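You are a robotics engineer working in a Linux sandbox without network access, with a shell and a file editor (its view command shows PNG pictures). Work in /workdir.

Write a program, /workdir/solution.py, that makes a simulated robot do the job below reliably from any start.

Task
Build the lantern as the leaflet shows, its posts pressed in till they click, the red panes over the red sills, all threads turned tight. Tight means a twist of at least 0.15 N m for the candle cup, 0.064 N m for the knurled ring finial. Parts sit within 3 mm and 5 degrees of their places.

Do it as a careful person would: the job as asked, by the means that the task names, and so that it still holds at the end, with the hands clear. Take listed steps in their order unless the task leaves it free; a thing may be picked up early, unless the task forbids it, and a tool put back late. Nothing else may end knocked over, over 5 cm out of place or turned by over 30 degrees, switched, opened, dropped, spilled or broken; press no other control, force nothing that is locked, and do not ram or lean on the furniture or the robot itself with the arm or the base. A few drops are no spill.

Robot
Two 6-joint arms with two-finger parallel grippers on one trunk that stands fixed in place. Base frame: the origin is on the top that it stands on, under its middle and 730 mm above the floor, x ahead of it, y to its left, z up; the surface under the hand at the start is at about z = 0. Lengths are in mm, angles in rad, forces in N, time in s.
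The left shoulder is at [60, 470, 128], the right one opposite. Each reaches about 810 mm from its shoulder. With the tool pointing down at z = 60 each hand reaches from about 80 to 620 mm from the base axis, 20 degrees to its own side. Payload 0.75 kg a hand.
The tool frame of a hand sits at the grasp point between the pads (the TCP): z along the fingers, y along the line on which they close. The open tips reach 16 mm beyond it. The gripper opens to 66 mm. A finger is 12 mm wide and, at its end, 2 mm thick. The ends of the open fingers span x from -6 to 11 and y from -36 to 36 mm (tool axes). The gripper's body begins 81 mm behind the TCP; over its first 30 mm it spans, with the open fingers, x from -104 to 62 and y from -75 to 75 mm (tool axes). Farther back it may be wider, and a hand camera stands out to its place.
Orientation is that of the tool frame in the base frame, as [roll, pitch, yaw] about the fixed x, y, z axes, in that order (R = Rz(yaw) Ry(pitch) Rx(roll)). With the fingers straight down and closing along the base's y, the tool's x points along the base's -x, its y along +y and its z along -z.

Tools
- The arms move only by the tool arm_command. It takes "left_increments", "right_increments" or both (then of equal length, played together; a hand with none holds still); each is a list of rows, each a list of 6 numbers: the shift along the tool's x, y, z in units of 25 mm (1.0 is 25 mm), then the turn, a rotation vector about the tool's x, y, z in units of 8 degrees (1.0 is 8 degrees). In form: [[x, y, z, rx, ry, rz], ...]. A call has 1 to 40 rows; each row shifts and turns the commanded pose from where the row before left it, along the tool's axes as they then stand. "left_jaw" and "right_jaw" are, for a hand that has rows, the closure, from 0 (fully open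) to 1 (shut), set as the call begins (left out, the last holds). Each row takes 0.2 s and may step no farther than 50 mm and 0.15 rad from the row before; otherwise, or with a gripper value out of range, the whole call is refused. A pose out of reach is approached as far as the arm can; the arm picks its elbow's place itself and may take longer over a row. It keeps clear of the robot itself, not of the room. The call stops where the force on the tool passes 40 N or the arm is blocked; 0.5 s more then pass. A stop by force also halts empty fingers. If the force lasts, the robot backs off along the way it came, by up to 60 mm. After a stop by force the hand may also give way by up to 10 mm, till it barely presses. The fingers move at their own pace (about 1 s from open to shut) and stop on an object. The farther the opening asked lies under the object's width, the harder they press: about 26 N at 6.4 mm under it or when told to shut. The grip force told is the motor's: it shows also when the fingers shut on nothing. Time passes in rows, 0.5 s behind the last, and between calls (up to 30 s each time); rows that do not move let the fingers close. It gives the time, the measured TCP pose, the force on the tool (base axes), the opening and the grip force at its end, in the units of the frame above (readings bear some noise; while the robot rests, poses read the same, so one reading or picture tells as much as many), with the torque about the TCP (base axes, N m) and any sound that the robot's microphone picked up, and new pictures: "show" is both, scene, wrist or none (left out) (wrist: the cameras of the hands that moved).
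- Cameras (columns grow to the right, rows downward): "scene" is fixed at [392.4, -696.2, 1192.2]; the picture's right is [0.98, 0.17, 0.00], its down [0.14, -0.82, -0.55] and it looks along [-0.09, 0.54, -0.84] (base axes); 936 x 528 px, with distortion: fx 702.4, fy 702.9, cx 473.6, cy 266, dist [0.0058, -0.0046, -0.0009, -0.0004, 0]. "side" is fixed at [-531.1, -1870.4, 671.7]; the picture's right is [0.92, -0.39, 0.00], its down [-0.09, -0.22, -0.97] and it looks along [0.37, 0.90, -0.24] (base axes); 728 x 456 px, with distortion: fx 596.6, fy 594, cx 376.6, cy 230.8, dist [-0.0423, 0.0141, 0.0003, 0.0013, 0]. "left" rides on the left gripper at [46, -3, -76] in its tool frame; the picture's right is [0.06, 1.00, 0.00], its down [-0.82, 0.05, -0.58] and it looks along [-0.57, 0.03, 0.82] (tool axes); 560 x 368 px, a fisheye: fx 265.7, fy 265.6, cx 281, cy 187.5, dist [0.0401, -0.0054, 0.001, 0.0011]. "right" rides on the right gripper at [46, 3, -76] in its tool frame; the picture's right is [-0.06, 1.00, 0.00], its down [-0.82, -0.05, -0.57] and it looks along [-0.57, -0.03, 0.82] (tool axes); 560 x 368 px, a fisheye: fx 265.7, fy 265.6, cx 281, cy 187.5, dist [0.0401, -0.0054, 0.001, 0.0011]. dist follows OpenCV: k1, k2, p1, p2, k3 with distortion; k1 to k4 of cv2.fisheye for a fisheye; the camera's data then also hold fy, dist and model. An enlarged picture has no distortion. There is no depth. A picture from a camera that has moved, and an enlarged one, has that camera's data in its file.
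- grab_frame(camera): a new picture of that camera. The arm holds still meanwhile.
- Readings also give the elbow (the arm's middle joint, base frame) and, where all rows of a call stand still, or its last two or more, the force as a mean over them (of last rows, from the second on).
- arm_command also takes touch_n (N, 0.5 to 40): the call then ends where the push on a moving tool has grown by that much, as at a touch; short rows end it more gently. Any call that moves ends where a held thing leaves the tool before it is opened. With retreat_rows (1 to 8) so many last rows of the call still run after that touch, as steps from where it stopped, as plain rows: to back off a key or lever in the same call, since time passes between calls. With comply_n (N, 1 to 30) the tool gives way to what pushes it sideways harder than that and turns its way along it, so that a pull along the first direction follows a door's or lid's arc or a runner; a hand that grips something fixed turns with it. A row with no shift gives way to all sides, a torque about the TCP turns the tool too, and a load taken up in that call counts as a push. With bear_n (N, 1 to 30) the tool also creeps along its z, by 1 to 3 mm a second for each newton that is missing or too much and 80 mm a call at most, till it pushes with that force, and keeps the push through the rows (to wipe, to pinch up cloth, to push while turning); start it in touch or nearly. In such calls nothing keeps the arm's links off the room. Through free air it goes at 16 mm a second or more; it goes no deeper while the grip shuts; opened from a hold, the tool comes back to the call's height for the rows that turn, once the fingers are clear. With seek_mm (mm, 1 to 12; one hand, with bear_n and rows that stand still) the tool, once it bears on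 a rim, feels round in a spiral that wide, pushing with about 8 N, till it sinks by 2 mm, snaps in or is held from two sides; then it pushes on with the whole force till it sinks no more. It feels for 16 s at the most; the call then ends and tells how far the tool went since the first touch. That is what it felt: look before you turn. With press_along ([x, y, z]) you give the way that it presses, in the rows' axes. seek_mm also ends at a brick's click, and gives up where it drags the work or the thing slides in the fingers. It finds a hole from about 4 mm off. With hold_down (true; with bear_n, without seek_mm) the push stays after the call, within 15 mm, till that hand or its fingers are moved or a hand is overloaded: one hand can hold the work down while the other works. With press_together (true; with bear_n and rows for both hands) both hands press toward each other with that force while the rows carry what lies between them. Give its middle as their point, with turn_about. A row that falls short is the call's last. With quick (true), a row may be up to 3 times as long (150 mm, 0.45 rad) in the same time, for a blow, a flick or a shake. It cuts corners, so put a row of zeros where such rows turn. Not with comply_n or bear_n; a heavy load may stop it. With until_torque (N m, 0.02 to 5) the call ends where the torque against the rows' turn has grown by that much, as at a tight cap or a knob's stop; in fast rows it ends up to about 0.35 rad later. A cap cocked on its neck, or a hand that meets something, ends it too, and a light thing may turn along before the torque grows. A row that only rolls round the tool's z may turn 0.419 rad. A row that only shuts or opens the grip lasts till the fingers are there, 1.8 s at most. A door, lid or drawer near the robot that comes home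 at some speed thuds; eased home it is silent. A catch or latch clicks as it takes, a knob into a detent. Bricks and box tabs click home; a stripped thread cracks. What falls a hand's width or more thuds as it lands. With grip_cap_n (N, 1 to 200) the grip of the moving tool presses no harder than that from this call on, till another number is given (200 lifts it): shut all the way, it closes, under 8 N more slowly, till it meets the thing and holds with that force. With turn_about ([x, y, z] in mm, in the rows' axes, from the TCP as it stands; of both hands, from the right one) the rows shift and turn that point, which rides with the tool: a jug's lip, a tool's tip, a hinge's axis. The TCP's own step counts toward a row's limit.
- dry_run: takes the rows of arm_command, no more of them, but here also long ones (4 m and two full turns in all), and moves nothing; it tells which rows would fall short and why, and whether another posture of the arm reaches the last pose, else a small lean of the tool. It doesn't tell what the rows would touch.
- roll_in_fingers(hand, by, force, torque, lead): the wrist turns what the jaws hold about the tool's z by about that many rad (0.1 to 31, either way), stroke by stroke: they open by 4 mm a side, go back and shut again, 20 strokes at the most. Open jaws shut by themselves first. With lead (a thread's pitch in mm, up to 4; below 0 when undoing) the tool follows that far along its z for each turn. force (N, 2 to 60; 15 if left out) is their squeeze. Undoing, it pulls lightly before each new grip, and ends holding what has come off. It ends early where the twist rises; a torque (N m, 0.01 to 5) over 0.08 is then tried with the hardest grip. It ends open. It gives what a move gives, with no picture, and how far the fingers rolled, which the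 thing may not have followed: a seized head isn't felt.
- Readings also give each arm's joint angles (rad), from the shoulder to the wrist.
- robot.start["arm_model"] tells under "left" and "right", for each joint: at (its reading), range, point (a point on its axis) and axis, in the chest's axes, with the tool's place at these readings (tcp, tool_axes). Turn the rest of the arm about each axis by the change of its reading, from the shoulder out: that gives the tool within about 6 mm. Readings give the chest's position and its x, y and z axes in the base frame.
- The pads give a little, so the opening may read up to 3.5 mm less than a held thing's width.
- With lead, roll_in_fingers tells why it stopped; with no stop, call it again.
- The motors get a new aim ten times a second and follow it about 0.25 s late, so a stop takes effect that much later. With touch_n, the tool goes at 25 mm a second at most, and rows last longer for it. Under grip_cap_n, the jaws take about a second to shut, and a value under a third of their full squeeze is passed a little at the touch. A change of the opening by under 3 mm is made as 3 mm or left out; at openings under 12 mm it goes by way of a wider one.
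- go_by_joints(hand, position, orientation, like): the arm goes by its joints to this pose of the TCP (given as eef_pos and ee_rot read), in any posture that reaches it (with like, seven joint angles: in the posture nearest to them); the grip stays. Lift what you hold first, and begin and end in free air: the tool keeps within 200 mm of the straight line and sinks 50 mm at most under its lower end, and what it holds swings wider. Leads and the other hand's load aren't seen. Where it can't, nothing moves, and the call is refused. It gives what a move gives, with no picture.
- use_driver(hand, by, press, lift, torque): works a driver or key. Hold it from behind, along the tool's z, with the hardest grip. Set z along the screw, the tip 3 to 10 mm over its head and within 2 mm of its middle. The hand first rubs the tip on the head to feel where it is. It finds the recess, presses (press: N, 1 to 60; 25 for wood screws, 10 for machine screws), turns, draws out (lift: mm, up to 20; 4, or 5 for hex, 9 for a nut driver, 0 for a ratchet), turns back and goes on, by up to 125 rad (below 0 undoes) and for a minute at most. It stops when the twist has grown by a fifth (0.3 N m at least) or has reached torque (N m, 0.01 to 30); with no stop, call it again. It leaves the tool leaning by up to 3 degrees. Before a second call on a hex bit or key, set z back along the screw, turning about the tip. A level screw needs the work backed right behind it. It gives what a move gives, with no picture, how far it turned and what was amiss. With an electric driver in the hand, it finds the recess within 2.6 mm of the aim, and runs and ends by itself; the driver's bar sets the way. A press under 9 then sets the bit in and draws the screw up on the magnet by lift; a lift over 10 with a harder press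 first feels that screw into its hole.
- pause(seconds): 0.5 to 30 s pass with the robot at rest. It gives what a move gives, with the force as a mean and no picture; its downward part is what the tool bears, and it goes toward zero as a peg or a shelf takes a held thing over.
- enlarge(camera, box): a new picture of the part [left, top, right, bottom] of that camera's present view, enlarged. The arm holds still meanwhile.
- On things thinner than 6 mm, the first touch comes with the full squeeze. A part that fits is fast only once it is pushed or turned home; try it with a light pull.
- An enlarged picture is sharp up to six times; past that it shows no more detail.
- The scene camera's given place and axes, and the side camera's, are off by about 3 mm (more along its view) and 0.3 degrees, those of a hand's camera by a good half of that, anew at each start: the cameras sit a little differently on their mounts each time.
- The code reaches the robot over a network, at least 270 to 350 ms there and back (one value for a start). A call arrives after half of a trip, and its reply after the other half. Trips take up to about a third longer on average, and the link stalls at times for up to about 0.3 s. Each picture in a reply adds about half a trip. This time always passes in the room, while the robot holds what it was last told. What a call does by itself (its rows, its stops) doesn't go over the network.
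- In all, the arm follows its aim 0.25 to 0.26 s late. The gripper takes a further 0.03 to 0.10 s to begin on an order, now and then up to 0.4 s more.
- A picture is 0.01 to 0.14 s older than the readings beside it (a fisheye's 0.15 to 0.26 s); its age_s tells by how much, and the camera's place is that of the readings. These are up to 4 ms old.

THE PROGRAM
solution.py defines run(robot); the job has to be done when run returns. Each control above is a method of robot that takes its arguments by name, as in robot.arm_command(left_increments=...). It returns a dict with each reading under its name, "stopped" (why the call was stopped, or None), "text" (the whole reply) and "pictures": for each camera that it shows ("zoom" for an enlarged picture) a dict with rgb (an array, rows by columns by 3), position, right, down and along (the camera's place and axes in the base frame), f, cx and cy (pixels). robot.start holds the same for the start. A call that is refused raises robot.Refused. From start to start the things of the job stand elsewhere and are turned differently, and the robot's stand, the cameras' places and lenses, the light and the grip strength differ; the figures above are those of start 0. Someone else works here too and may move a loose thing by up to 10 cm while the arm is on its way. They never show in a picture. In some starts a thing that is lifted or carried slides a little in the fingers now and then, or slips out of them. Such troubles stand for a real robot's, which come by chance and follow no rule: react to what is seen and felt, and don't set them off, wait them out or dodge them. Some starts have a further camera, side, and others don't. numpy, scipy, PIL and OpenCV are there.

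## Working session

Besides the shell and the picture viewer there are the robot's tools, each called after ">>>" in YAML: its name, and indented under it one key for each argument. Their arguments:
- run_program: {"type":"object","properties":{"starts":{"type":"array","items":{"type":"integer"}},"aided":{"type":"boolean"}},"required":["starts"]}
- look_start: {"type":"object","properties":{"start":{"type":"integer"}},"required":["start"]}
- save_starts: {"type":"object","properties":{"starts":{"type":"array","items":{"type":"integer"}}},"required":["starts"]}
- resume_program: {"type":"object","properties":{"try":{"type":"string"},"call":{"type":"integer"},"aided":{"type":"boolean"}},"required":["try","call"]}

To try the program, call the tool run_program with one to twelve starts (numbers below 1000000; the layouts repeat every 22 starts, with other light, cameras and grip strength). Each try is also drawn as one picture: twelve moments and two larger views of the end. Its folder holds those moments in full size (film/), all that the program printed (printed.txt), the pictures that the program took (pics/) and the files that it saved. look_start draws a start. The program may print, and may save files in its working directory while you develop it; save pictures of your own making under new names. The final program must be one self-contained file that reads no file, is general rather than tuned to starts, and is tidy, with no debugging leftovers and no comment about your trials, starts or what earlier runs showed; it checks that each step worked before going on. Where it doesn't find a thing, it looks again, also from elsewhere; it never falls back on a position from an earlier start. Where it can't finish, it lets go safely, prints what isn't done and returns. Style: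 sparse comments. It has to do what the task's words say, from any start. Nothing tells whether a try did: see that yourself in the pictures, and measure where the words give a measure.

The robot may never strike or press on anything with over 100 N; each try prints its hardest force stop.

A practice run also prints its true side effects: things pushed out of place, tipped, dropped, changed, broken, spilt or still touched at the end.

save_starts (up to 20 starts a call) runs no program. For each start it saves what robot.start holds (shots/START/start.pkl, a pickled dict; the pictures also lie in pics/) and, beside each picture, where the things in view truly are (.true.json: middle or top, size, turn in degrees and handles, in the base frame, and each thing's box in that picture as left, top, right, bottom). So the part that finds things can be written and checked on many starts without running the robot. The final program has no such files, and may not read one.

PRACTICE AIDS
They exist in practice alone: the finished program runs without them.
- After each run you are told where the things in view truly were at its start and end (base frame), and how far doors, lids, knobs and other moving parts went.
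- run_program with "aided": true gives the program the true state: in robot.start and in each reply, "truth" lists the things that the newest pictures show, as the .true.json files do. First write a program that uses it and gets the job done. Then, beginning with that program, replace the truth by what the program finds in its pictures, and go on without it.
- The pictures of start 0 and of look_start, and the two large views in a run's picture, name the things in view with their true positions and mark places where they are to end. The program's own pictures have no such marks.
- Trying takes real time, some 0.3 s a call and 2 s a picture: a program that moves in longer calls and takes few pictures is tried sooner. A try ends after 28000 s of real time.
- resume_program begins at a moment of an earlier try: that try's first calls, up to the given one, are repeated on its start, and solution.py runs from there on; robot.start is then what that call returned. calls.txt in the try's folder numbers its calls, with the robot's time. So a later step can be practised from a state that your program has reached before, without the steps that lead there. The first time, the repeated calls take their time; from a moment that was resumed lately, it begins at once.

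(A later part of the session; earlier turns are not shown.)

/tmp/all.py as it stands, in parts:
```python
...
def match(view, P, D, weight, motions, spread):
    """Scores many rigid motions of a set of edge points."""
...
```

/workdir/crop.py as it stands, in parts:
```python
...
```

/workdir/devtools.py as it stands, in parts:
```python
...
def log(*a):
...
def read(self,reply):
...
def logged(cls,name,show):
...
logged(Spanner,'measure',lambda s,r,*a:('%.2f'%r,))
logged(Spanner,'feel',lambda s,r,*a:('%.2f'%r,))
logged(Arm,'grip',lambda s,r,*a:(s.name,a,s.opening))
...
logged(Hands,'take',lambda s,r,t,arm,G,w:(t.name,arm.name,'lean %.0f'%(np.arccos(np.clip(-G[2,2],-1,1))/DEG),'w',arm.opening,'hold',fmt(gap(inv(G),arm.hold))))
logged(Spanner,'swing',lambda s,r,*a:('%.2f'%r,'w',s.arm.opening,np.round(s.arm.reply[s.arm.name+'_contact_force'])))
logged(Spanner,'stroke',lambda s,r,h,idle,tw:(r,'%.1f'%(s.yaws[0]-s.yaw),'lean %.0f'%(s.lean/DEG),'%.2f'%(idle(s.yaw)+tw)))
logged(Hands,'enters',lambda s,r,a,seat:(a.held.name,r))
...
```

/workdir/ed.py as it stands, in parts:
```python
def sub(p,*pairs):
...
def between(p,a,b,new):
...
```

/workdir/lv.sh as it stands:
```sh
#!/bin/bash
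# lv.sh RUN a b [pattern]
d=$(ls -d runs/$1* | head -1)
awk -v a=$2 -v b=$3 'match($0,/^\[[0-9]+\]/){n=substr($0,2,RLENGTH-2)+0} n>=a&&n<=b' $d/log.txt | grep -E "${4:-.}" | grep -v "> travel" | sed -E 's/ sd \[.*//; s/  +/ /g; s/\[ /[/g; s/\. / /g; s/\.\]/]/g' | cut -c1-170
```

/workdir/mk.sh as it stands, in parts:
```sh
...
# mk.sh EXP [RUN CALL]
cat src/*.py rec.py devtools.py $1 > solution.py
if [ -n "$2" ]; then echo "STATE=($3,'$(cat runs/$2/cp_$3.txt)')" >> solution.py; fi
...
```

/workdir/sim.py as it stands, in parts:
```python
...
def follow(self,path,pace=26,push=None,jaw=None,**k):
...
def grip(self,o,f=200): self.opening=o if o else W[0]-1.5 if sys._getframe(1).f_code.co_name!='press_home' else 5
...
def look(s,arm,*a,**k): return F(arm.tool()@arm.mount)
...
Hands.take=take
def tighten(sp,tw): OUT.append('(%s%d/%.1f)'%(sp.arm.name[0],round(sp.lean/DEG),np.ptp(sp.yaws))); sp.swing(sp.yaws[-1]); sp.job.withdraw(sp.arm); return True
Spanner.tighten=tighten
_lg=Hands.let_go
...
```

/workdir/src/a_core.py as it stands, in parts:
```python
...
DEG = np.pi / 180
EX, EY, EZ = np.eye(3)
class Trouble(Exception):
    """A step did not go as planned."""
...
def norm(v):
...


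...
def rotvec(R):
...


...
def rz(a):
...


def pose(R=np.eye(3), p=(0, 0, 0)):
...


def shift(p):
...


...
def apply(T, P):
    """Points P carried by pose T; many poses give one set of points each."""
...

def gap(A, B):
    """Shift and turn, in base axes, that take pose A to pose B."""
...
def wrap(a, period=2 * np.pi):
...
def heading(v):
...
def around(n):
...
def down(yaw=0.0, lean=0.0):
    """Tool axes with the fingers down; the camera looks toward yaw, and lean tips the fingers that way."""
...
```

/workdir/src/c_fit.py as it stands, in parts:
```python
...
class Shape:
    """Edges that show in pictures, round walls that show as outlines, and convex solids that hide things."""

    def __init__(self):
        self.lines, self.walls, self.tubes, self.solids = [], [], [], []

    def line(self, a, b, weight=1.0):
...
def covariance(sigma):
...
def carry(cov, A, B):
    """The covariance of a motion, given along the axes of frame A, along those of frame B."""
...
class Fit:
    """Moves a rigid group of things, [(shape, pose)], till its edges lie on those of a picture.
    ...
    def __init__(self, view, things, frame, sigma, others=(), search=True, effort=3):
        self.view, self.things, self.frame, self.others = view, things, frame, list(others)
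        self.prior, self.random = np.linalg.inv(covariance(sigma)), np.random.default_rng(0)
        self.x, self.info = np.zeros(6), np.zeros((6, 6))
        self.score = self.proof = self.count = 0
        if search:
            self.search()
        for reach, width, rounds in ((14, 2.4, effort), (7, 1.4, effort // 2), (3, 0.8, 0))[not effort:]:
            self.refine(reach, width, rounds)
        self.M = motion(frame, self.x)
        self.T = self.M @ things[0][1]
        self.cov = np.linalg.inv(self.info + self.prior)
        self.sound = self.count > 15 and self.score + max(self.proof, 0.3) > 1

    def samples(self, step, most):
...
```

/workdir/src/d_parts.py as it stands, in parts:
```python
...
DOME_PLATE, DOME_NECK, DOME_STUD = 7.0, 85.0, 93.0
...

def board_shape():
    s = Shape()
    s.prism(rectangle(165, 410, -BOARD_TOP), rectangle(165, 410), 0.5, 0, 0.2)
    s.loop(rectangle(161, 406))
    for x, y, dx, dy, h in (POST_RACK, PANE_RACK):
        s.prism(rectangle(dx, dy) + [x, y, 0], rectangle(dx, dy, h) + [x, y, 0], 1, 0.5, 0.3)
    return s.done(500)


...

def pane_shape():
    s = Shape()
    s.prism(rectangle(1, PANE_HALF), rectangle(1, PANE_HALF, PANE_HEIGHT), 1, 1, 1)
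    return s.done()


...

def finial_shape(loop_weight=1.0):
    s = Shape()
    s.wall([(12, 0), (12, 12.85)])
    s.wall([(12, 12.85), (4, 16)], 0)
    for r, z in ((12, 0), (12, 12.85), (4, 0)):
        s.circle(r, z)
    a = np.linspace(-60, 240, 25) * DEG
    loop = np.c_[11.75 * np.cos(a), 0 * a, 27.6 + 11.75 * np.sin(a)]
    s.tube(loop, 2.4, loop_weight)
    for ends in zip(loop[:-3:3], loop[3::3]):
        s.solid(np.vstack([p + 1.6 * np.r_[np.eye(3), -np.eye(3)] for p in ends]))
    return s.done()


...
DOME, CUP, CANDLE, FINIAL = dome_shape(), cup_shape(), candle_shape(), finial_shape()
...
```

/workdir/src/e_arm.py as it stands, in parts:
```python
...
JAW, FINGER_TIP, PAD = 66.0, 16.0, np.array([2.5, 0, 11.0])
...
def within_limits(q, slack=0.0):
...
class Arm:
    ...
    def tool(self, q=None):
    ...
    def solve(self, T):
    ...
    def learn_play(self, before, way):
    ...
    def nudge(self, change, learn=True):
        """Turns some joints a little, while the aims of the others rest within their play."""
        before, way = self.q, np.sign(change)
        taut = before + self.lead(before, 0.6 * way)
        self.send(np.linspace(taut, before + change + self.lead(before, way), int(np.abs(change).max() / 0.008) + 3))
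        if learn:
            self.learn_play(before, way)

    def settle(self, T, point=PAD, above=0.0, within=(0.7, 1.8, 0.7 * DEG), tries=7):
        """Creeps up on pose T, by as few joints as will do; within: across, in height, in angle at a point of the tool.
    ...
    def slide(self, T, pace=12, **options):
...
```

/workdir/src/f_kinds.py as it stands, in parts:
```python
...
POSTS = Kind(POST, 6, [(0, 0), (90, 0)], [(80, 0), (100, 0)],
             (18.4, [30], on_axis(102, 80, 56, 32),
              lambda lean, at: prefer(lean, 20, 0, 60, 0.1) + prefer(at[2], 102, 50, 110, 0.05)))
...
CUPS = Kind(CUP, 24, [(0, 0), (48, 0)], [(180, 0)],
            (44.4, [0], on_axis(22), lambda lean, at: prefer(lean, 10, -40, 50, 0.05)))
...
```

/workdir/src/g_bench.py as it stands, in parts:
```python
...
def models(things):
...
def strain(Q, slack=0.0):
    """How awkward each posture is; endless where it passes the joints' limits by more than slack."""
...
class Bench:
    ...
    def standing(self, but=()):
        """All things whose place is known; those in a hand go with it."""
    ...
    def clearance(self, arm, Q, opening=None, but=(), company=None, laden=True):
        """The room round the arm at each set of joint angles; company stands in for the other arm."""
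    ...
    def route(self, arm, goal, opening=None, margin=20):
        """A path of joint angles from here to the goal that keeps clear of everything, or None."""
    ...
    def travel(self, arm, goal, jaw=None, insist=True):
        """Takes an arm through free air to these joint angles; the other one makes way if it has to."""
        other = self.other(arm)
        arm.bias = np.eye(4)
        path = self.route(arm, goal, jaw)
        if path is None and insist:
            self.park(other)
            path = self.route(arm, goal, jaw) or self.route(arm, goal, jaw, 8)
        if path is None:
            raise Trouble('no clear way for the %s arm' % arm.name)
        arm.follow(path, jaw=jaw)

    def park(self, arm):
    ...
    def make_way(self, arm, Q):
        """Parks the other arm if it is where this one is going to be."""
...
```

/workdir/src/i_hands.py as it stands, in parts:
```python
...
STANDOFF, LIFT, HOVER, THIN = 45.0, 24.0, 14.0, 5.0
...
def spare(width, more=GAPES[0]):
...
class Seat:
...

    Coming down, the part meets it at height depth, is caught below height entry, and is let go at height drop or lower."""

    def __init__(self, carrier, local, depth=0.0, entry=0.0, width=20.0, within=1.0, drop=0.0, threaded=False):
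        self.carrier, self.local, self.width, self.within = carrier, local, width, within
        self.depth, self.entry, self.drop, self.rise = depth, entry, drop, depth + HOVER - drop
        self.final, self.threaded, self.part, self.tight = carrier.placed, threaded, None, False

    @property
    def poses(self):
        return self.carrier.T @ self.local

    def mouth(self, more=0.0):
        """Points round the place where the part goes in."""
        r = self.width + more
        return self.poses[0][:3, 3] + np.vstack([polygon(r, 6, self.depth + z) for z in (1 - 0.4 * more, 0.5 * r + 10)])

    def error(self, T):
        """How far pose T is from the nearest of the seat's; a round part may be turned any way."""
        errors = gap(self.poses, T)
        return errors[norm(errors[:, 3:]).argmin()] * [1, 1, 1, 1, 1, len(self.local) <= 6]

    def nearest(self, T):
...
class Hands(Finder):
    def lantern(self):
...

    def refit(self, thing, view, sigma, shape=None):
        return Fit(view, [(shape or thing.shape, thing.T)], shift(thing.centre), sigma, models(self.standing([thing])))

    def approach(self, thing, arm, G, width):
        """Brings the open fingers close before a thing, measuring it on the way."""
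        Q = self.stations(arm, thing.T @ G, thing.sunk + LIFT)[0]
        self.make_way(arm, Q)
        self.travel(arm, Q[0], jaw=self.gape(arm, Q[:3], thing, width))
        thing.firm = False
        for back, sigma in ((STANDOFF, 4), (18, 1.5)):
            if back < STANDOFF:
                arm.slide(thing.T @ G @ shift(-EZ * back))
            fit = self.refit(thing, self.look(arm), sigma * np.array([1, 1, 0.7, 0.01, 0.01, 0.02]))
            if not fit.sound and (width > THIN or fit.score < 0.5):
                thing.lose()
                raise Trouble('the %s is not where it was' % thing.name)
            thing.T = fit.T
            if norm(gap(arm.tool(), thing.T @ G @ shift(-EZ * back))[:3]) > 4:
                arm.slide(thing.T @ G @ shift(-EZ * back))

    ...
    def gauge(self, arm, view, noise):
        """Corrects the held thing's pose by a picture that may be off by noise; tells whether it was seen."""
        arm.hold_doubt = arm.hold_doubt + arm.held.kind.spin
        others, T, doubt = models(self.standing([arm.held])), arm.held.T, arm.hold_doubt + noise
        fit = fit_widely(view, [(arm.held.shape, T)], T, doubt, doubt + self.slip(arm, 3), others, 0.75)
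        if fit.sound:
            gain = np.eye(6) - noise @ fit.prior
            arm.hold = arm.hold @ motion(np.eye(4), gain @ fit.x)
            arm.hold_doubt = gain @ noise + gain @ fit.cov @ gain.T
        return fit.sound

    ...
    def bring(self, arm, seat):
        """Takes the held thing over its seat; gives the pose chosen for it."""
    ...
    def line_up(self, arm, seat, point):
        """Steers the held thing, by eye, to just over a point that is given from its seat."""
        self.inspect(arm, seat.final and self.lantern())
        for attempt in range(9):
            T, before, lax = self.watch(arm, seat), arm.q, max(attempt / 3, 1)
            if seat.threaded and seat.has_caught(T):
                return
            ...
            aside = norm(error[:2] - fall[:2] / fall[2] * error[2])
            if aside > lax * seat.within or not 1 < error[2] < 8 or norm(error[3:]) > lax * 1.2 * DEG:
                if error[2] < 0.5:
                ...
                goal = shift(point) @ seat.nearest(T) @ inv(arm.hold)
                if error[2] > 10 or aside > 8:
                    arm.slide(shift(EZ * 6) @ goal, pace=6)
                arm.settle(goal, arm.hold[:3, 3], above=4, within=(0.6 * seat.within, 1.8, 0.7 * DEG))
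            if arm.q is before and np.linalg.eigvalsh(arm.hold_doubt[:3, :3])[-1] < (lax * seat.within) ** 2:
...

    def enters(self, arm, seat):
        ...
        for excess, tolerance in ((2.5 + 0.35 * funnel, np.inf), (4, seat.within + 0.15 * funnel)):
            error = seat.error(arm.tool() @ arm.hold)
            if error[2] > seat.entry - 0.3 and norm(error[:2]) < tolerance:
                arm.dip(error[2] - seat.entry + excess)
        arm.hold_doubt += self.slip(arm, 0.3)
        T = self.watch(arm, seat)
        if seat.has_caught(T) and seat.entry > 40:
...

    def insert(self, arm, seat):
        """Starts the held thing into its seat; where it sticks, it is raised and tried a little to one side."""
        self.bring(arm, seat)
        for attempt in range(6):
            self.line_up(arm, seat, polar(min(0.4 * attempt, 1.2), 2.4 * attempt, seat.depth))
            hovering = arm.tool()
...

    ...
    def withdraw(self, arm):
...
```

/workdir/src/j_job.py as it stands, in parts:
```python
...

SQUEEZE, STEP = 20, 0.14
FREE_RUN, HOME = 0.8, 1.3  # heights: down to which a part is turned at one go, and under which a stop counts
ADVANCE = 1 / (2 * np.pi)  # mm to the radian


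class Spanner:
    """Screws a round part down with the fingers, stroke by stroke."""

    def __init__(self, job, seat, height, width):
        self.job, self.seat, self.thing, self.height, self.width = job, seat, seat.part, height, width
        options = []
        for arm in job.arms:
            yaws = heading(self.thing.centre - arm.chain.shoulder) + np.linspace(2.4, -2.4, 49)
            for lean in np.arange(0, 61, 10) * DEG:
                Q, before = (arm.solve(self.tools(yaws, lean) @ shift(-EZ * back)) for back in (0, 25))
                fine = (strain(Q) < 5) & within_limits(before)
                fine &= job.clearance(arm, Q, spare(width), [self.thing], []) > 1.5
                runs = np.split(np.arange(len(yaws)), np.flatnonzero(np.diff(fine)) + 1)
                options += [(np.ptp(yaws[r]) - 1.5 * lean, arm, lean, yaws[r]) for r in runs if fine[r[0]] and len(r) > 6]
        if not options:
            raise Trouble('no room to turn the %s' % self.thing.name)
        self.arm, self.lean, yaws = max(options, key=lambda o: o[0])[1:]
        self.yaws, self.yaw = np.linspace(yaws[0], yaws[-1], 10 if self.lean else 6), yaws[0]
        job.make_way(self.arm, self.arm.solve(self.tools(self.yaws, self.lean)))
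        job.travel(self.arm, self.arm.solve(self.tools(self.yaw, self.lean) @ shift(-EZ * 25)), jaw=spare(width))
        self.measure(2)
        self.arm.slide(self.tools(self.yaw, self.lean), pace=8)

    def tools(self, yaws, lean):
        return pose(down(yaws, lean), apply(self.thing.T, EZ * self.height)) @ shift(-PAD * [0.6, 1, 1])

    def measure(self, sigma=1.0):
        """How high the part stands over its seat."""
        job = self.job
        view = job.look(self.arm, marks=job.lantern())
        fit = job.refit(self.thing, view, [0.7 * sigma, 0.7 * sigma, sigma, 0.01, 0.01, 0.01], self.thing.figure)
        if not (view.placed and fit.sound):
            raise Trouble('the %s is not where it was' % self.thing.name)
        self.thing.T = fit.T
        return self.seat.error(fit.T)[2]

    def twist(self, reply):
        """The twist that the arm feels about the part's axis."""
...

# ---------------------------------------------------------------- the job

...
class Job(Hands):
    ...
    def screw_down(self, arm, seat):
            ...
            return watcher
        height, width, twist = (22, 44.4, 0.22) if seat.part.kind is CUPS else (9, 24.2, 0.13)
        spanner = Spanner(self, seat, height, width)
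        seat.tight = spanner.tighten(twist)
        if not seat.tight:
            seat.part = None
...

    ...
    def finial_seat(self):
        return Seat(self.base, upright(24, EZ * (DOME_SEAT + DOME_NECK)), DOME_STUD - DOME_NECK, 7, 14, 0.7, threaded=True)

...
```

View /workdir/v/a.png

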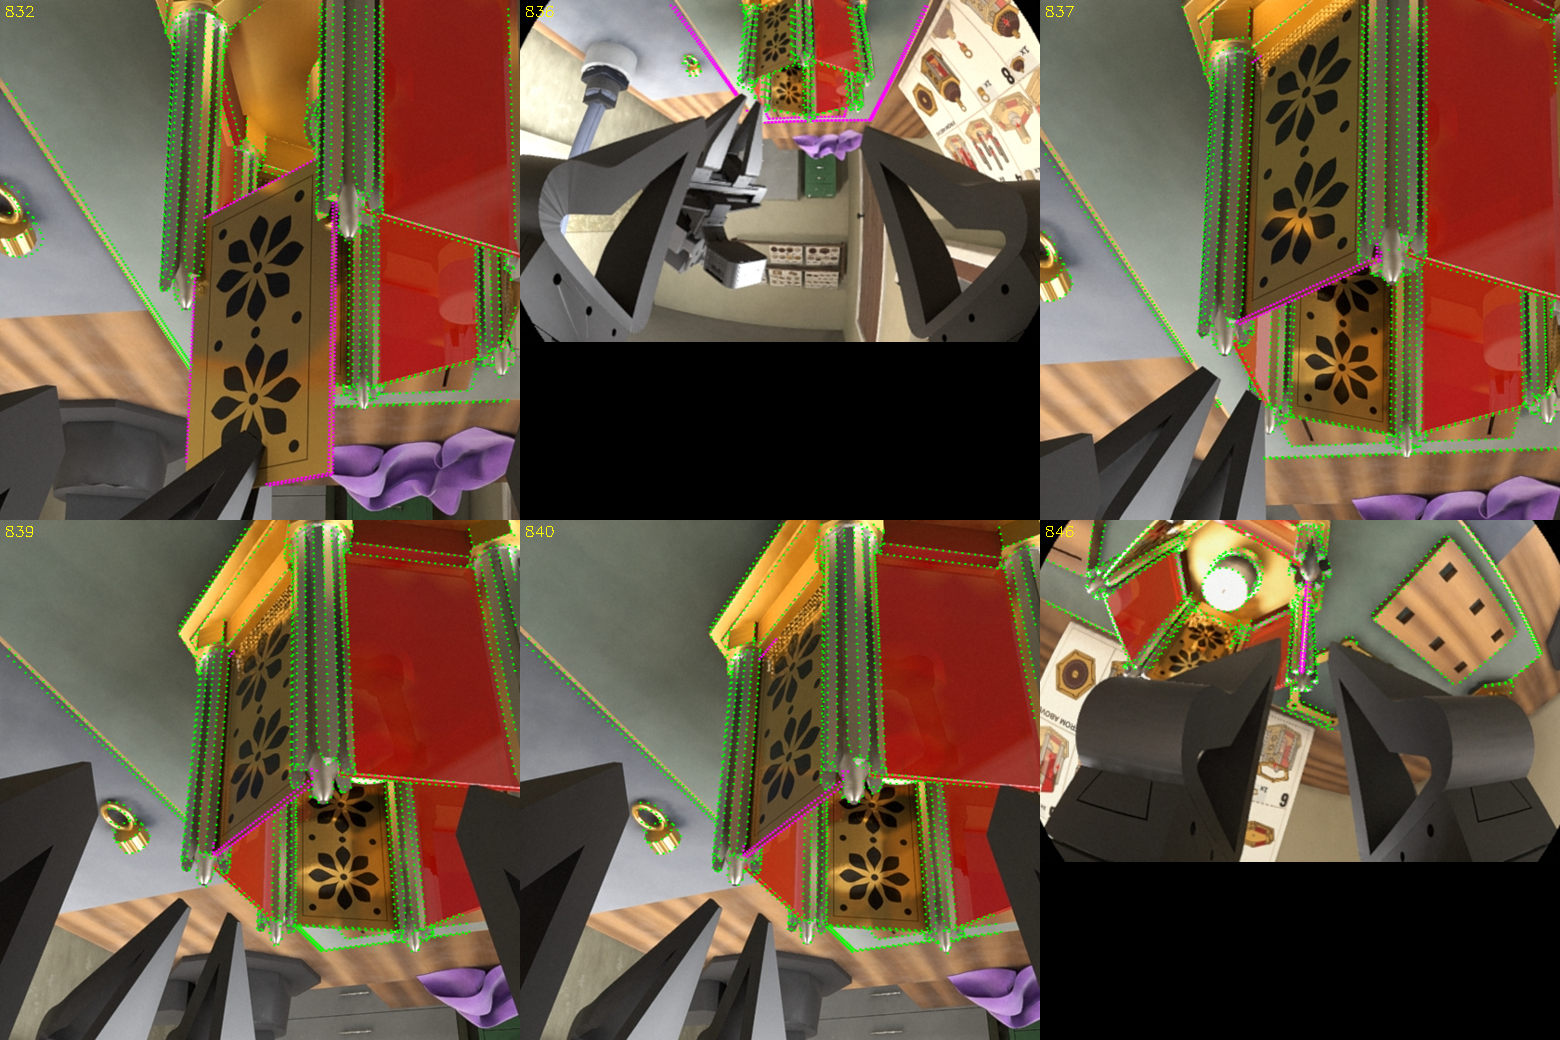

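```bash
cd /workdir && cat > dist.py <<'E'
import re,glob,sys,collections,numpy as np
D=collections.defaultdict(list)
for d in sorted(glob.glob('runs/%s_*'%sys.argv[1])):
    L=open(d+'/log.txt').read().split('\n'); ctx=''
    for i,l in enumerate(L):
        m=re.match(r'\[(\d+)\] > (approach|sight_in|line_up|tighten|screw_down|face_wick|track|set_down|search|press_home|sort_\w+)',l)
        if m: ctx=m[2]
        if '=grip' in l and ctx=='approach': ctx='inspect'
        m=re.match(r'\[(\d+)\] +fit (\w+) score ([\d.]+)/([\d.]+) n (\d+)',l)
        if m and m[2]!='BOARD' and not re.match(r'\[%s\] +fit %s'%(m[1],m[2]),L[i+1]):
            c='watch' if 'SEEN' in L[i+1] else 'inspect' if ctx in('line_up','set_down') else ctx
            D[c,m[2]].append((float(m[3])+max(float(m[4]),.3),d[-2:]+':'+m[1]))
        m=re.match(r'\[(\d+)\] +look \w+ (zoom)? ([\d.]+)/([\d.]+)',l)
        if m and (m[2] or ctx in('tighten','screw_down','track')): D[ctx,'look'].append((float(m[3])+max(float(m[4]),.3),d[-2:]+':'+m[1]))
for k in sorted(D):
    v=sorted(D[k]); print('%-10s %-7s n%4d med %.2f'%(*k,len(v),v[len(v)//2][0]),' '.join('%.2f(%s)'%x for x in v[:7]))
E
python dist.py 020; ./lv.sh 020_start72 836 840
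```

```text
approach   CANDLE  n  26 med 1.65 1.36(72:310) 1.47(64:206) 1.49(73:193) 1.52(67:185) 1.52(72:313) 1.53(72:340) 1.57(55:216)
approach   CUP     n  29 med 1.59 0.49(59:48) 1.42(61:111) 1.45(59:61) 1.48(73:58) 1.50(52:62) 1.50(61:109) 1.51(63:45)
approach   DOME    n  24 med 1.75 1.59(52:682) 1.59(67:671) 1.60(69:676) 1.64(52:685) 1.68(69:679) 1.70(64:740) 1.72(58:653)
approach   FINIAL  n  55 med 1.10 0.69(58:726) 0.82(60:746) 0.86(52:770) 0.87(58:763) 0.88(73:766) 0.89(58:752) 0.90(61:59)
approach   PANE    n 148 med 1.09 0.89(52:535) 0.89(61:585) 0.89(61:588) 0.89(73:576) 0.91(61:513) 0.92(61:672) 0.92(64:615)
approach   POST    n 148 med 1.56 1.32(52:388) 1.32(69:226) 1.36(52:320) 1.39(52:215) 1.39(52:280) 1.39(63:266) 1.39(64:392)
approach   RING    n  24 med 1.90 1.79(63:631) 1.83(58:622) 1.83(58:625) 1.83(63:633) 1.86(52:655) 1.87(55:681) 1.88(55:683)
face_wick  CANDLE  n  18 med 1.29 1.09(58:206) 1.13(61:252) 1.14(55:212) 1.15(72:333) 1.17(72:307) 1.21(55:212) 1.21(60:185)
face_wick  WICK    n  18 med 0.44 0.30(52:185) 0.30(58:206) 0.30(59:194) 0.30(60:185) 0.30(72:307) 0.30(72:333) 0.39(59:194)
inspect    BASE    n  82 med 1.69 1.52(52:70) 1.56(52:78) 1.58(52:72) 1.58(52:80) 1.58(64:92) 1.60(59:69) 1.60(59:77)
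inspect    CANDLE  n  28 med 1.59 1.29(72:318) 1.33(69:207) 1.33(72:348) 1.35(60:196) 1.35(64:234) 1.38(55:224) 1.40(64:213)
inspect    CUP     n  35 med 1.67 1.37(63:53) 1.43(61:137) 1.48(67:68) 1.50(63:51) 1.51(64:77) 1.52(61:120) 1.53(61:118)
inspect    DOME    n  25 med 1.71 1.48(58:662) 1.52(63:673) 1.53(52:708) 1.57(52:690) 1.57(52:693) 1.60(67:680) 1.63(55:715)
inspect    FINIAL  n  45 med 1.35 0.92(52:57) 0.94(52:55) 0.94(61:779) 0.95(60:58) 0.95(61:780) 0.96(60:56) 1.11(58:701)
inspect    PANE    n   7 med 1.05 1.00(64:669) 1.04(64:668) 1.04(69:479) 1.05(52:561) 1.05(60:617) 1.31(67:473) 1.85(67:471)
inspect    POST    n 154 med 1.61 1.36(52:289) 1.43(63:301) 1.44(52:223) 1.47(72:459) 1.48(52:328) 1.48(63:204) 1.48(69:233)
inspect    RING    n  24 med 1.78 1.39(52:663) 1.52(61:711) 1.60(73:700) 1.63(67:656) 1.64(58:631) 1.69(63:639) 1.71(60:638)
line_up    look    n 826 med 1.59 0.61(58:702) 0.66(58:704) 0.68(58:705) 1.26(55:329) 1.27(61:312) 1.28(52:674) 1.28(55:331)
screw_down BASE    n  12 med 1.68 1.60(63:68) 1.63(61:155) 1.64(58:103) 1.65(52:86) 1.67(67:82) 1.67(72:201) 1.68(60:86)
screw_down CUP     n  12 med 1.54 1.06(69:86) 1.33(63:68) 1.35(52:86) 1.44(61:155) 1.47(73:89) 1.51(67:82) 1.54(59:86)
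screw_down KNURL   n  11 med 1.48 1.30(59:772) 1.33(63:727) 1.38(67:745) 1.44(61:792) 1.45(69:736) 1.48(60:705) 1.49(73:805)
screw_down look    n  23 med 1.63 1.11(59:772) 1.44(63:727) 1.48(60:753) 1.50(72:989) 1.50(73:805) 1.54(67:745) 1.55(61:792)
sight_in   BASE    n  12 med 1.72 1.64(61:249) 1.68(59:191) 1.68(60:182) 1.69(52:182) 1.69(72:304) 1.70(63:162) 1.72(73:191)
sight_in   CANDLE  n  12 med 1.43 1.12(63:192) 1.25(55:241) 1.34(52:213) 1.34(64:250) 1.42(60:209) 1.43(69:223) 1.43(72:362)
sight_in   CUP     n  12 med 1.58 1.53(63:162) 1.55(59:191) 1.55(73:191) 1.57(55:209) 1.57(58:203) 1.58(52:182) 1.58(67:180)
sight_in   DOME    n  12 med 1.42 1.19(52:720) 1.33(61:757) 1.35(63:693) 1.37(64:762) 1.38(67:695) 1.41(59:730) 1.42(55:734)
sight_in   KNURL   n  12 med 1.46 1.31(67:877) 1.32(73:941) 1.36(63:868) 1.37(59:913) 1.40(60:845) 1.45(60:751) 1.46(55:893)
sight_in   PANE    n  81 med 1.22 0.85(72:839) 0.87(72:840) 0.91(72:837) 0.93(64:712) 0.94(55:603) 0.95(69:490) 0.99(58:562)
sight_in   POST    n  72 med 1.66 1.36(52:354) 1.41(69:443) 1.43(63:264) 1.47(73:324) 1.47(52:422) 1.54(52:244) 1.56(58:329)
sight_in   RING    n  12 med 1.75 1.62(59:698) 1.62(63:662) 1.67(52:680) 1.69(64:736) 1.72(61:729) 1.74(67:669) 1.75(60:651)
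sight_in   look    n 213 med 1.58 1.17(61:625) 1.19(72:916) 1.24(59:913) 1.24(63:868) 1.25(72:1122) 1.26(52:680) 1.28(67:877)
tighten    BASE    n  72 med 1.74 1.63(61:172) 1.64(63:77) 1.64(63:84) 1.64(63:99) 1.65(61:164) 1.66(52:121) 1.66(59:95)
tighten    CUP     n  72 med 1.64 1.17(69:102) 1.20(69:112) 1.22(69:130) 1.33(69:173) 1.35(69:121) 1.38(69:95) 1.45(63:77)
tighten    KNURL   n 160 med 1.52 1.22(69:845) 1.28(63:783) 1.31(67:850) 1.32(63:750) 1.32(63:840) 1.34(60:824) 1.35(63:739)
tighten    look    n 232 med 1.58 1.20(73:922) 1.22(59:784) 1.22(59:791) 1.28(72:1087) 1.38(69:845) 1.39(67:850) 1.40(63:750)
track      BASE    n  31 med 1.47 0.81(59:51) 0.92(61:99) 1.08(52:43) 1.18(59:46) 1.19(63:43) 1.26(61:45) 1.27(58:46)
track      look    n 251 med 1.42 1.06(59:588) 1.07(60:625) 1.10(52:212) 1.10(58:618) 1.10(63:597) 1.11(52:277) 1.11(64:612)
watch      CANDLE  n  44 med 1.59 1.15(64:245) 1.25(55:236) 1.35(69:218) 1.36(63:187) 1.38(63:178) 1.41(58:225) 1.43(52:200)
watch      CUP     n  63 med 1.74 1.55(59:77) 1.57(59:80) 1.58(59:71) 1.59(60:74) 1.59(61:139) 1.61(52:80) 1.62(72:80)
watch      DOME    n  42 med 1.46 1.23(61:743) 1.26(52:695) 1.27(55:730) 1.28(52:714) 1.29(52:709) 1.29(59:710) 1.33(67:691)
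watch      FINIAL  n  40 med 1.31 0.97(72:958) 1.12(59:754) 1.13(61:782) 1.15(72:979) 1.19(59:766) 1.20(59:745) 1.20(64:777)
watch      PANE    n 363 med 1.38 1.00(63:618) 1.00(67:482) 1.00(67:485) 1.00(72:818) 1.01(67:638) 1.01(72:802) 1.01(72:826)
watch      POST    n 226 med 1.63 1.35(72:537) 1.39(61:341) 1.41(52:265) 1.41(52:339) 1.41(61:338) 1.41(73:304) 1.44(67:406)
watch      RING    n  38 med 1.78 1.52(52:665) 1.59(63:652) 1.62(64:730) 1.64(64:732) 1.65(63:655) 1.66(63:650) 1.67(63:657)
[836] fit BOARD score 0.81/0.66 n 223 x [-1.6 0.9 1.6 0.2 0.3 -0.3]
[836] look left 0.81/0.66 corr [1.6 -1 -1.6 -0.2 -0.3 0.3]
[836] =track [1.2 0.4 0 0 0 -0.1]
[836] > verify left 
[836] > sight_in brass pane left 
[837] look left zoom 0.81/0.69 corr [0.9 0.7 1.6 0.2 0.3 -0.1]
[837] fit PANE score 0.61/0.28 n 99 x [0.5 -0.6 -0.5 0.3 -0.2 0.1]
[837] =sight_in brass pane False [-2.9 0.3 3 0 -0.2 -0.1]
[837] > sight_in brass pane 
[837] > vantage left 
[839] look left zoom 0.82/0.69 corr [2.2 -0.9 -0 0 -0.1 -0.1]
[839] fit PANE score 0.55/0.23 n 61 x [0.6 -0.4 -0.7 0.2 0.2 0 ]
[839] =sight_in brass pane False [-2.9 0.3 3 0 -0.2 -0.1]
[839] > sight_in brass pane 
[839] > vantage left 
[840] look left zoom 0.81/0.69 corr [-0 0 0 -0 0 -0]
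[840] fit PANE score 0.57/0.22 n 66 x [0.6 -0.4 -0.3 -0.2 0.2 -0.3]
[840] =sight_in brass pane False [-2.9 0.3 3 0 -0.2 -0.1]
[840] ! trouble in verify the brass pane does not sit in its place
[840] ! trouble in mount the brass pane does not sit in its place
[840] < mount cpu 14.2
[840] > free left
[840] > free right
```

```bash
cd /workdir && export OMP_NUM_THREADS=1 OPENBLAS_NUM_THREADS=1; sed -i 's/pad=1.0/pad=0.65/' crop.py; python crop.py 020 63:618 67:482,638 72:818,958 64:669,712 55:603 69:490 52:57 61:779 60:58
```

```text
(no output)
```

View /workdir/v/a.png

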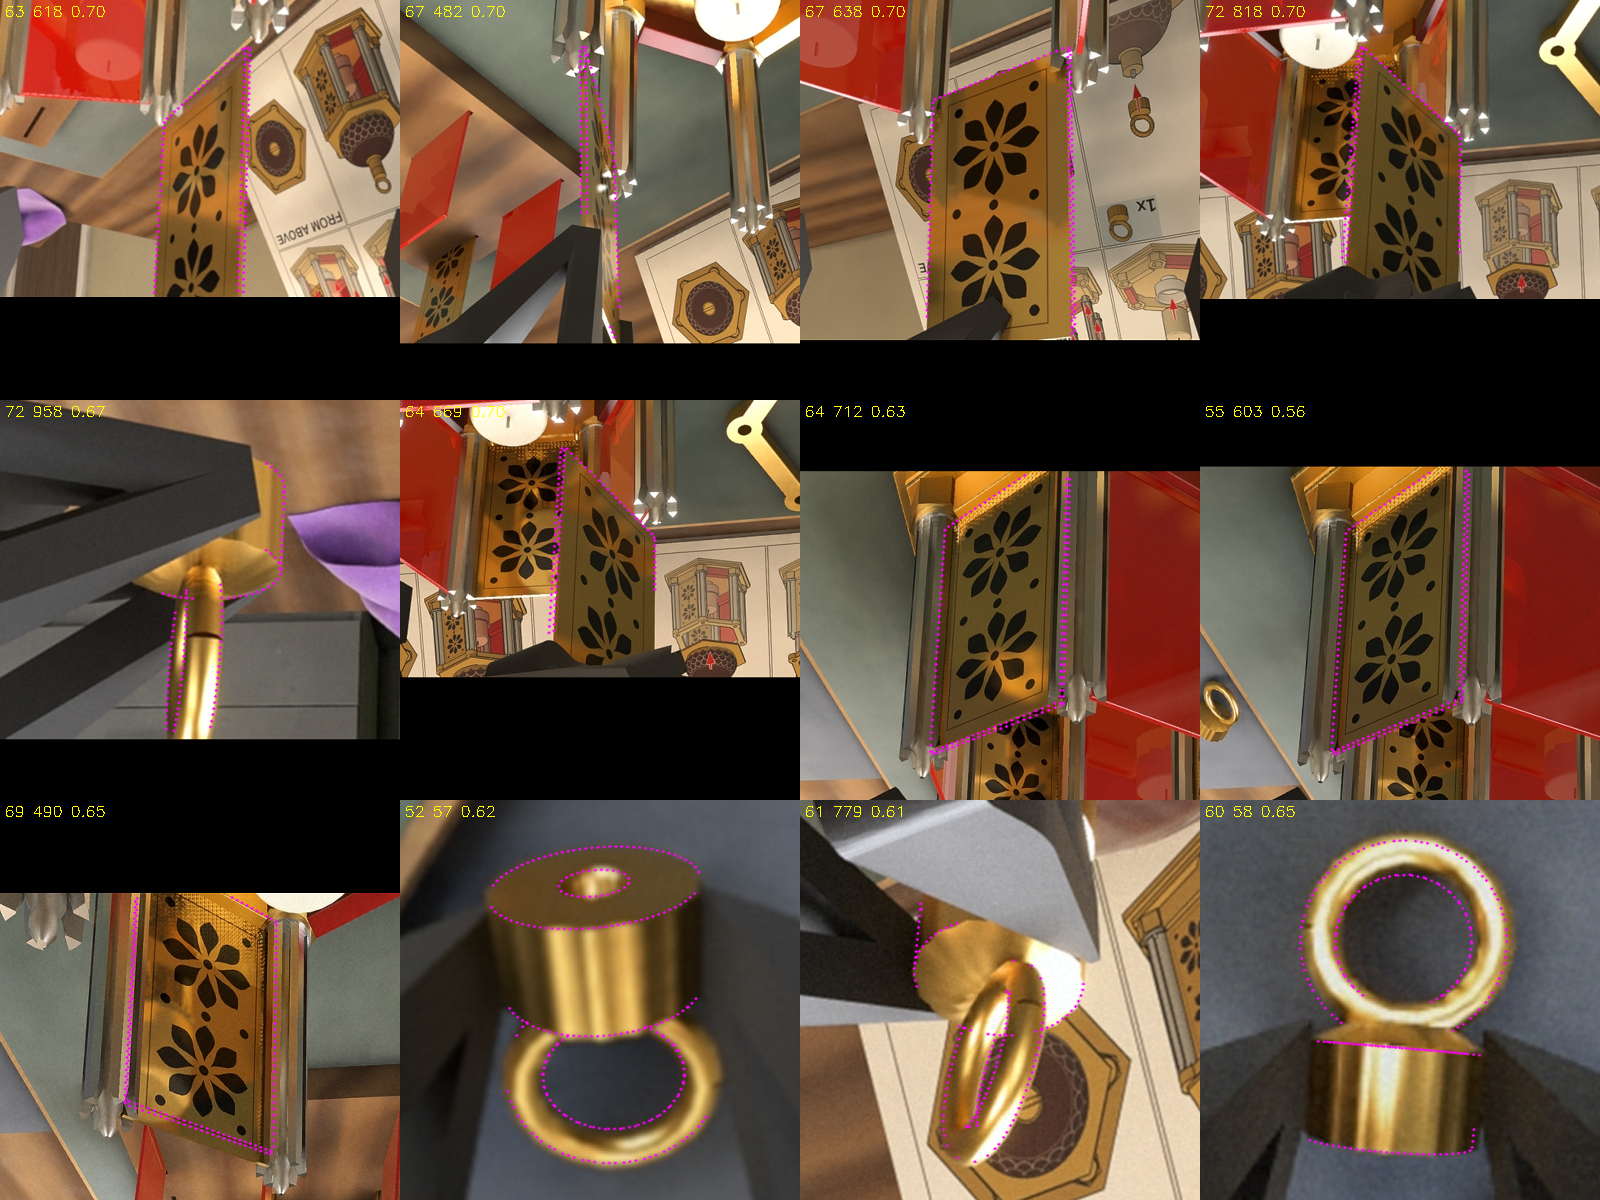

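```bash
cd /workdir && cp -r src old/src020 && python - <<'E'
from ed import *
sub('src/c_fit.py',('''    def __init__(self):
        self.lines, self.walls, self.tubes, self.solids = [], [], [], []
''','''    def __init__(self, pass_mark=1.0):
        self.lines, self.walls, self.tubes, self.solids, self.pass_mark = [], [], [], [], pass_mark
'''),("max(self.proof, 0.3) > 1\n","max(self.proof, 0.3) > things[0][0].pass_mark\n"))
sub('src/d_parts.py',('''def pane_shape():
    s = Shape()''','''def pane_shape():
    s = Shape(0.87)'''),('''def finial_shape(loop_weight=1.0):
    s = Shape()''','''def finial_shape(loop_weight=1.0):
    s = Shape(0.9)'''),('''def board_shape():
    s = Shape()''','''def board_shape():
    s = Shape(0.95)'''))
sub('src/e_arm.py',('''        if learn:
            self.learn_play(before, way)

    def settle''','''        if learn:
            self.learn_play(before, np.where(np.abs(self.q - before) > 0.005, np.sign(self.q - before), way))

    def settle'''))
sub('src/g_bench.py',('''    @property
    def centre(self):''','''    @property
    def spin(self):
        """The covariance of a roll about its own axis that may have gone unseen."""
        return self.kind.spin * (self.kind is not POSTS or self.T[2, 2] < 0.9)

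    @property
    def centre(self):'''))
sub('src/i_hands.py',('''    def refit(self, thing, view, sigma, shape=None):
        return Fit(view, [(shape or thing.shape, thing.T)], shift(thing.centre), sigma, models(self.standing([thing])))
''','''    def refit(self, thing, view, sigma, shape=None):
        frame = shift(thing.centre)
        cov = covariance(sigma) + carry(thing.spin, thing.T, frame) * (not shape)
        return Fit(view, [(shape or thing.shape, thing.T)], frame, cov, models(self.standing([thing])))
'''),('''            thing.T = fit.T
            if norm(gap(arm.tool()''','''            roll = rotvec(thing.T[:3, :3].T @ fit.T[:3, :3])[2] * thing.spin.any()
            thing.T, G = fit.T, pose(rz(-roll)) @ G
            if norm(gap(arm.tool()'''),('''                arm.slide(thing.T @ G @ shift(-EZ * back))

    def take(self, thing, arm, G, width):
        self.approach(thing, arm, G, width)
''','''                arm.slide(thing.T @ G @ shift(-EZ * back))
        return G

    def take(self, thing, arm, G, width):
        G = self.approach(thing, arm, G, width)
'''),('''        """Brings the open fingers close before a thing, measuring it on the way."""''','''        """Brings the open fingers close before a thing, measuring it on the way; gives the grip as it then lies."""'''),
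("arm.hold_doubt = arm.hold_doubt + arm.held.kind.spin","arm.hold_doubt = arm.hold_doubt + arm.held.spin"),
("not 1 < error[2] < 8 or","not 1 < error[2] < 9.5 or"),("if error[2] > 10 or aside > 8:\n                    arm.slide(shift(EZ * 6) @ goal","if error[2] > 11 or aside > 8:\n                    arm.slide(shift(EZ * 7) @ goal"),("above=4,","above=5.5,"),
('''        self.bring(arm, seat)
        for attempt in range(6):
            self.line_up''','''        error = seat.error(arm.tool() @ arm.hold)
        if norm(error[:2]) > 15 or norm(error[3:]) > 10 * DEG or error[2] > seat.depth + HOVER:
            self.bring(arm, seat)
        for attempt in range(6):
            self.line_up'''))
sub('src/g_bench.py',('''            self.park(other)
            path = self.route(arm, goal, jaw) or self.route(arm, goal, jaw, 8)
        if path is None:''','''            self.park(other)
            path = self.route(arm, goal, jaw)
        path = path or self.route(arm, goal, jaw, 8)
        if path is None:'''))
between('src/j_job.py','SQUEEZE, STEP = 20','# ---------------------------------------------------------------- the job','''ADVANCE = 1 / (2 * np.pi)  # mm to the radian
HOME = 1.6  # the height under which a part that turns no further is down on its seat


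class Spanner:
    """Screws a round part down with the fingers, stroke by stroke; they take it at a height where it has a width."""

    def __init__(self, job, seat, height, width, squeeze):
        self.job, self.seat, self.thing, self.height, self.width, self.squeeze = job, seat, seat.part, height, width, squeeze
        options = []
        for arm in job.arms:
            yaws = heading(self.thing.centre - arm.chain.shoulder) + np.linspace(2.4, -2.4, 49)
            for lean in np.arange(0, 61, 10) * DEG:
                Q, before = (arm.solve(self.tools(yaws, lean) @ shift(-EZ * back)) for back in (0, 25))
                fine = (strain(Q) < 5) & within_limits(before)
                fine &= job.clearance(arm, Q, spare(width), [self.thing], []) > 1.5
                runs = np.split(np.arange(len(yaws)), np.flatnonzero(np.diff(fine)) + 1)
                options += [(np.ptp(yaws[r]) - 1.5 * lean, arm, lean, yaws[r]) for r in runs if fine[r[0]] and len(r) > 6]
        if not options:
            raise Trouble('no room to turn the %s' % self.thing.name)
        self.arm, self.lean, yaws = max(options, key=lambda o: o[0])[1:]
        self.yaws, self.yaw = np.linspace(yaws[0], yaws[-1], 10 if self.lean else 6), yaws[0]
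        job.make_way(self.arm, self.arm.solve(self.tools(self.yaws, self.lean)))
        job.travel(self.arm, self.arm.solve(self.tools(self.yaw, self.lean) @ shift(-EZ * 25)), jaw=spare(width))
        self.measure(2)
        self.arm.slide(self.tools(self.yaw, self.lean), pace=8)

    def tools(self, yaws, lean):
        return pose(down(yaws, lean), apply(self.thing.T, EZ * self.height)) @ shift(-PAD * [0.6, 1, 1])

    def measure(self, sigma=1.0):
        """How high the part stands over its seat."""
        self.view = self.job.look(self.arm, marks=self.job.lantern())
        fit = self.job.refit(self.thing, self.view, [0.7 * sigma, 0.7 * sigma, sigma, 0.01, 0.01, 0.01], self.thing.figure)
        if not (self.view.placed and fit.sound):
            raise Trouble('the %s is not where it was' % self.thing.name)
        self.thing.T = fit.T
        return self.seat.error(fit.T)[2]

    def swing(self, yaw, sink=0.0):
        yaw = max(yaw, self.yaws[-1])
        yaws = np.linspace(self.yaw, yaw, int(abs(yaw - self.yaw) / 0.08) + 2)[1:]
        path, self.yaw = self.arm.solve(shift(-EZ * sink) @ self.tools(yaws, self.lean)), yaw
        self.arm.follow(path, 38 - 10 * self.lean * bool(sink), free=not sink)

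    def seize(self):
        self.arm.settle(self.tools(self.yaw, self.lean), within=(1, 1.5, 1.5 * DEG), tries=3)
        self.arm.grip(0, self.squeeze)
        if abs(self.arm.opening - self.width + 1) > 3.5:
            raise Trouble('the fingers missed the %s' % self.thing.name)

    def tighten(self):
        """Turns till the part is down on its seat and a stroke finds it fast, or till the fingers only slip on it."""
        lowest, expected, in_vain, fast = np.inf, np.inf, 0.0, False
        while in_vain < 16 and not fast:
            self.swing(self.yaws[0])
            height = self.measure()
            if height < lowest - 0.4:
                lowest, in_vain = height, 0.0
            stopped = self.stroke(min(height, expected))
            turned = self.yaws[0] - self.yaw
            expected, in_vain = height - ADVANCE * turned, in_vain + max(turned, 2)
            fast = stopped and expected < HOME
        self.job.withdraw(self.arm)
        return fast or lowest < HOME


class CupSpanner(Spanner):
    """Goes by the twist that the arm feels, in short steps once the cup is nearly down."""

    TWIST, STEP, FREE_RUN = 0.24, 0.14, 0.8

    def __init__(self, job, seat):
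        super().__init__(job, seat, 22, 44.4, 20)
        friction = [self.twist(yaw) for yaw in self.yaws[1:]]
        self.idle = partial(np.interp, xp=self.yaws[:0:-1], fp=gaussian_filter1d(friction[::-1], 0.8 if self.lean else 3))

    def twist(self, *swing):
        """The twist about the cup's axis, at the end of a swing or else at rest."""
        if swing:
            self.swing(*swing)
        reply = self.arm.reply if swing else self.job.robot.pause(seconds=0.5)
        lever = (self.arm.tool()[:3, 3] - self.thing.centre) / 1000
        return (reply[self.arm.name + '_torque'] + np.cross(lever, reply[self.arm.name + '_contact_force']))[2]

    def feel(self):
        return np.mean([self.twist() for _ in range(3)])

    def stroke(self, height):
        self.seize()
        step, held = max((height - self.FREE_RUN) / ADVANCE, self.STEP), -np.inf
        while self.yaw > self.yaws[-1] and self.arm.opening > self.width - 4 and held < self.idle(self.yaw) + self.TWIST:
            felt, step = self.twist(self.yaw - step, 2.5), self.STEP
            held = self.feel() if felt > self.idle(self.yaw) + 0.8 * self.TWIST else -np.inf
        self.arm.grip(spare(self.width))
        return held > self.idle(self.yaw) + self.TWIST and held > self.feel() + 0.8 * self.TWIST


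class FinialSpanner(Spanner):
    """Squeezes so that the fingers slip at over twice the twist asked for, and watches whether the loop turns along."""

    def __init__(self, job, seat):
        super().__init__(job, seat, 9, 24.2, 14)
        self.headings = []

    def stroke(self, height):
        turns = self.thing.T @ pose(rz(around(6) / 2))
        fits = [Fit(self.view, [(FINIAL, T)], T, (0.3, 0.3, 0.3, 0.005, 0.005, 0.25), effort=0) for T in turns]
        self.thing.T = max(fits, key=lambda fit: fit.score).T
        self.headings.append(heading(self.thing.T[:3, 0]))
        if len(self.headings) > 2 and np.abs(wrap(np.diff(self.headings[-3:]), np.pi)).max() < 0.3 and height < HOME:
            return True
        self.seize()
        self.swing(self.yaw - (2 * np.pi if height > 2.5 else 2.2), 2.5)
        self.arm.grip(spare(self.width))
        return False


''')
sub('src/j_job.py',('''        height, width, twist = (22, 44.4, 0.22) if seat.part.kind is CUPS else (9, 24.2, 0.13)
        spanner = Spanner(self, seat, height, width)
        seat.tight = spanner.tighten(twist)
''','''        spanner = (CupSpanner if seat.part is self.cup else FinialSpanner)(self, seat)
        seat.tight = spanner.tighten()
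'''),("DOME_STUD - DOME_NECK, 7, 14","DOME_STUD - DOME_NECK, 7.2, 14"))
sub('devtools.py',("logged(Spanner,'feel',","logged(CupSpanner,'feel',"),
("logged(Spanner,'swing',lambda s,r,*a:('%.2f'%r,","logged(Spanner,'swing',lambda s,r,*a:('%.2f'%(s.arm.reply[s.arm.name+'_torque']+np.cross((s.arm.tool()[:3,3]-s.thing.centre)/1000,s.arm.reply[s.arm.name+'_contact_force']))[2],"),
("logged(Spanner,'stroke',lambda s,r,h,idle,tw:(r,'%.1f'%(s.yaws[0]-s.yaw),'lean %.0f'%(s.lean/DEG),'%.2f'%(idle(s.yaw)+tw)))",
"logged(CupSpanner,'stroke',lambda s,r,h:(r,'%.1f'%(s.yaws[0]-s.yaw),'lean %.0f'%(s.lean/DEG),'%.2f'%(s.idle(s.yaw)+s.TWIST)))\nlogged(FinialSpanner,'stroke',lambda s,r,h:(r,'%.1f'%(s.yaws[0]-s.yaw),'lean %.0f'%(s.lean/DEG),'%.2f'%((s.headings[-2:][0]-s.headings[-1]+.3)%np.pi-.3)))"))
sub('sim.py',("def tighten(sp,tw):","def tighten(sp):"),("Spanner.tighten=tighten","Spanner.tighten=tighten; CupSpanner.twist=lambda s,*a:0"))
E
export OMP_NUM_THREADS=1 OPENBLAS_NUM_THREADS=1; python sim.py 0
```

```text
 0 3s|l20....... (l0/4.8)|r30...|l20...|l20...|l20...|l20...|l20...|l20...|l30..... v0|l50.... v6|l30.... v0|l60.... v11|r40.... v0|r60.... v11|l0...|l20...|r70....... (l0/4.8) 33s
```

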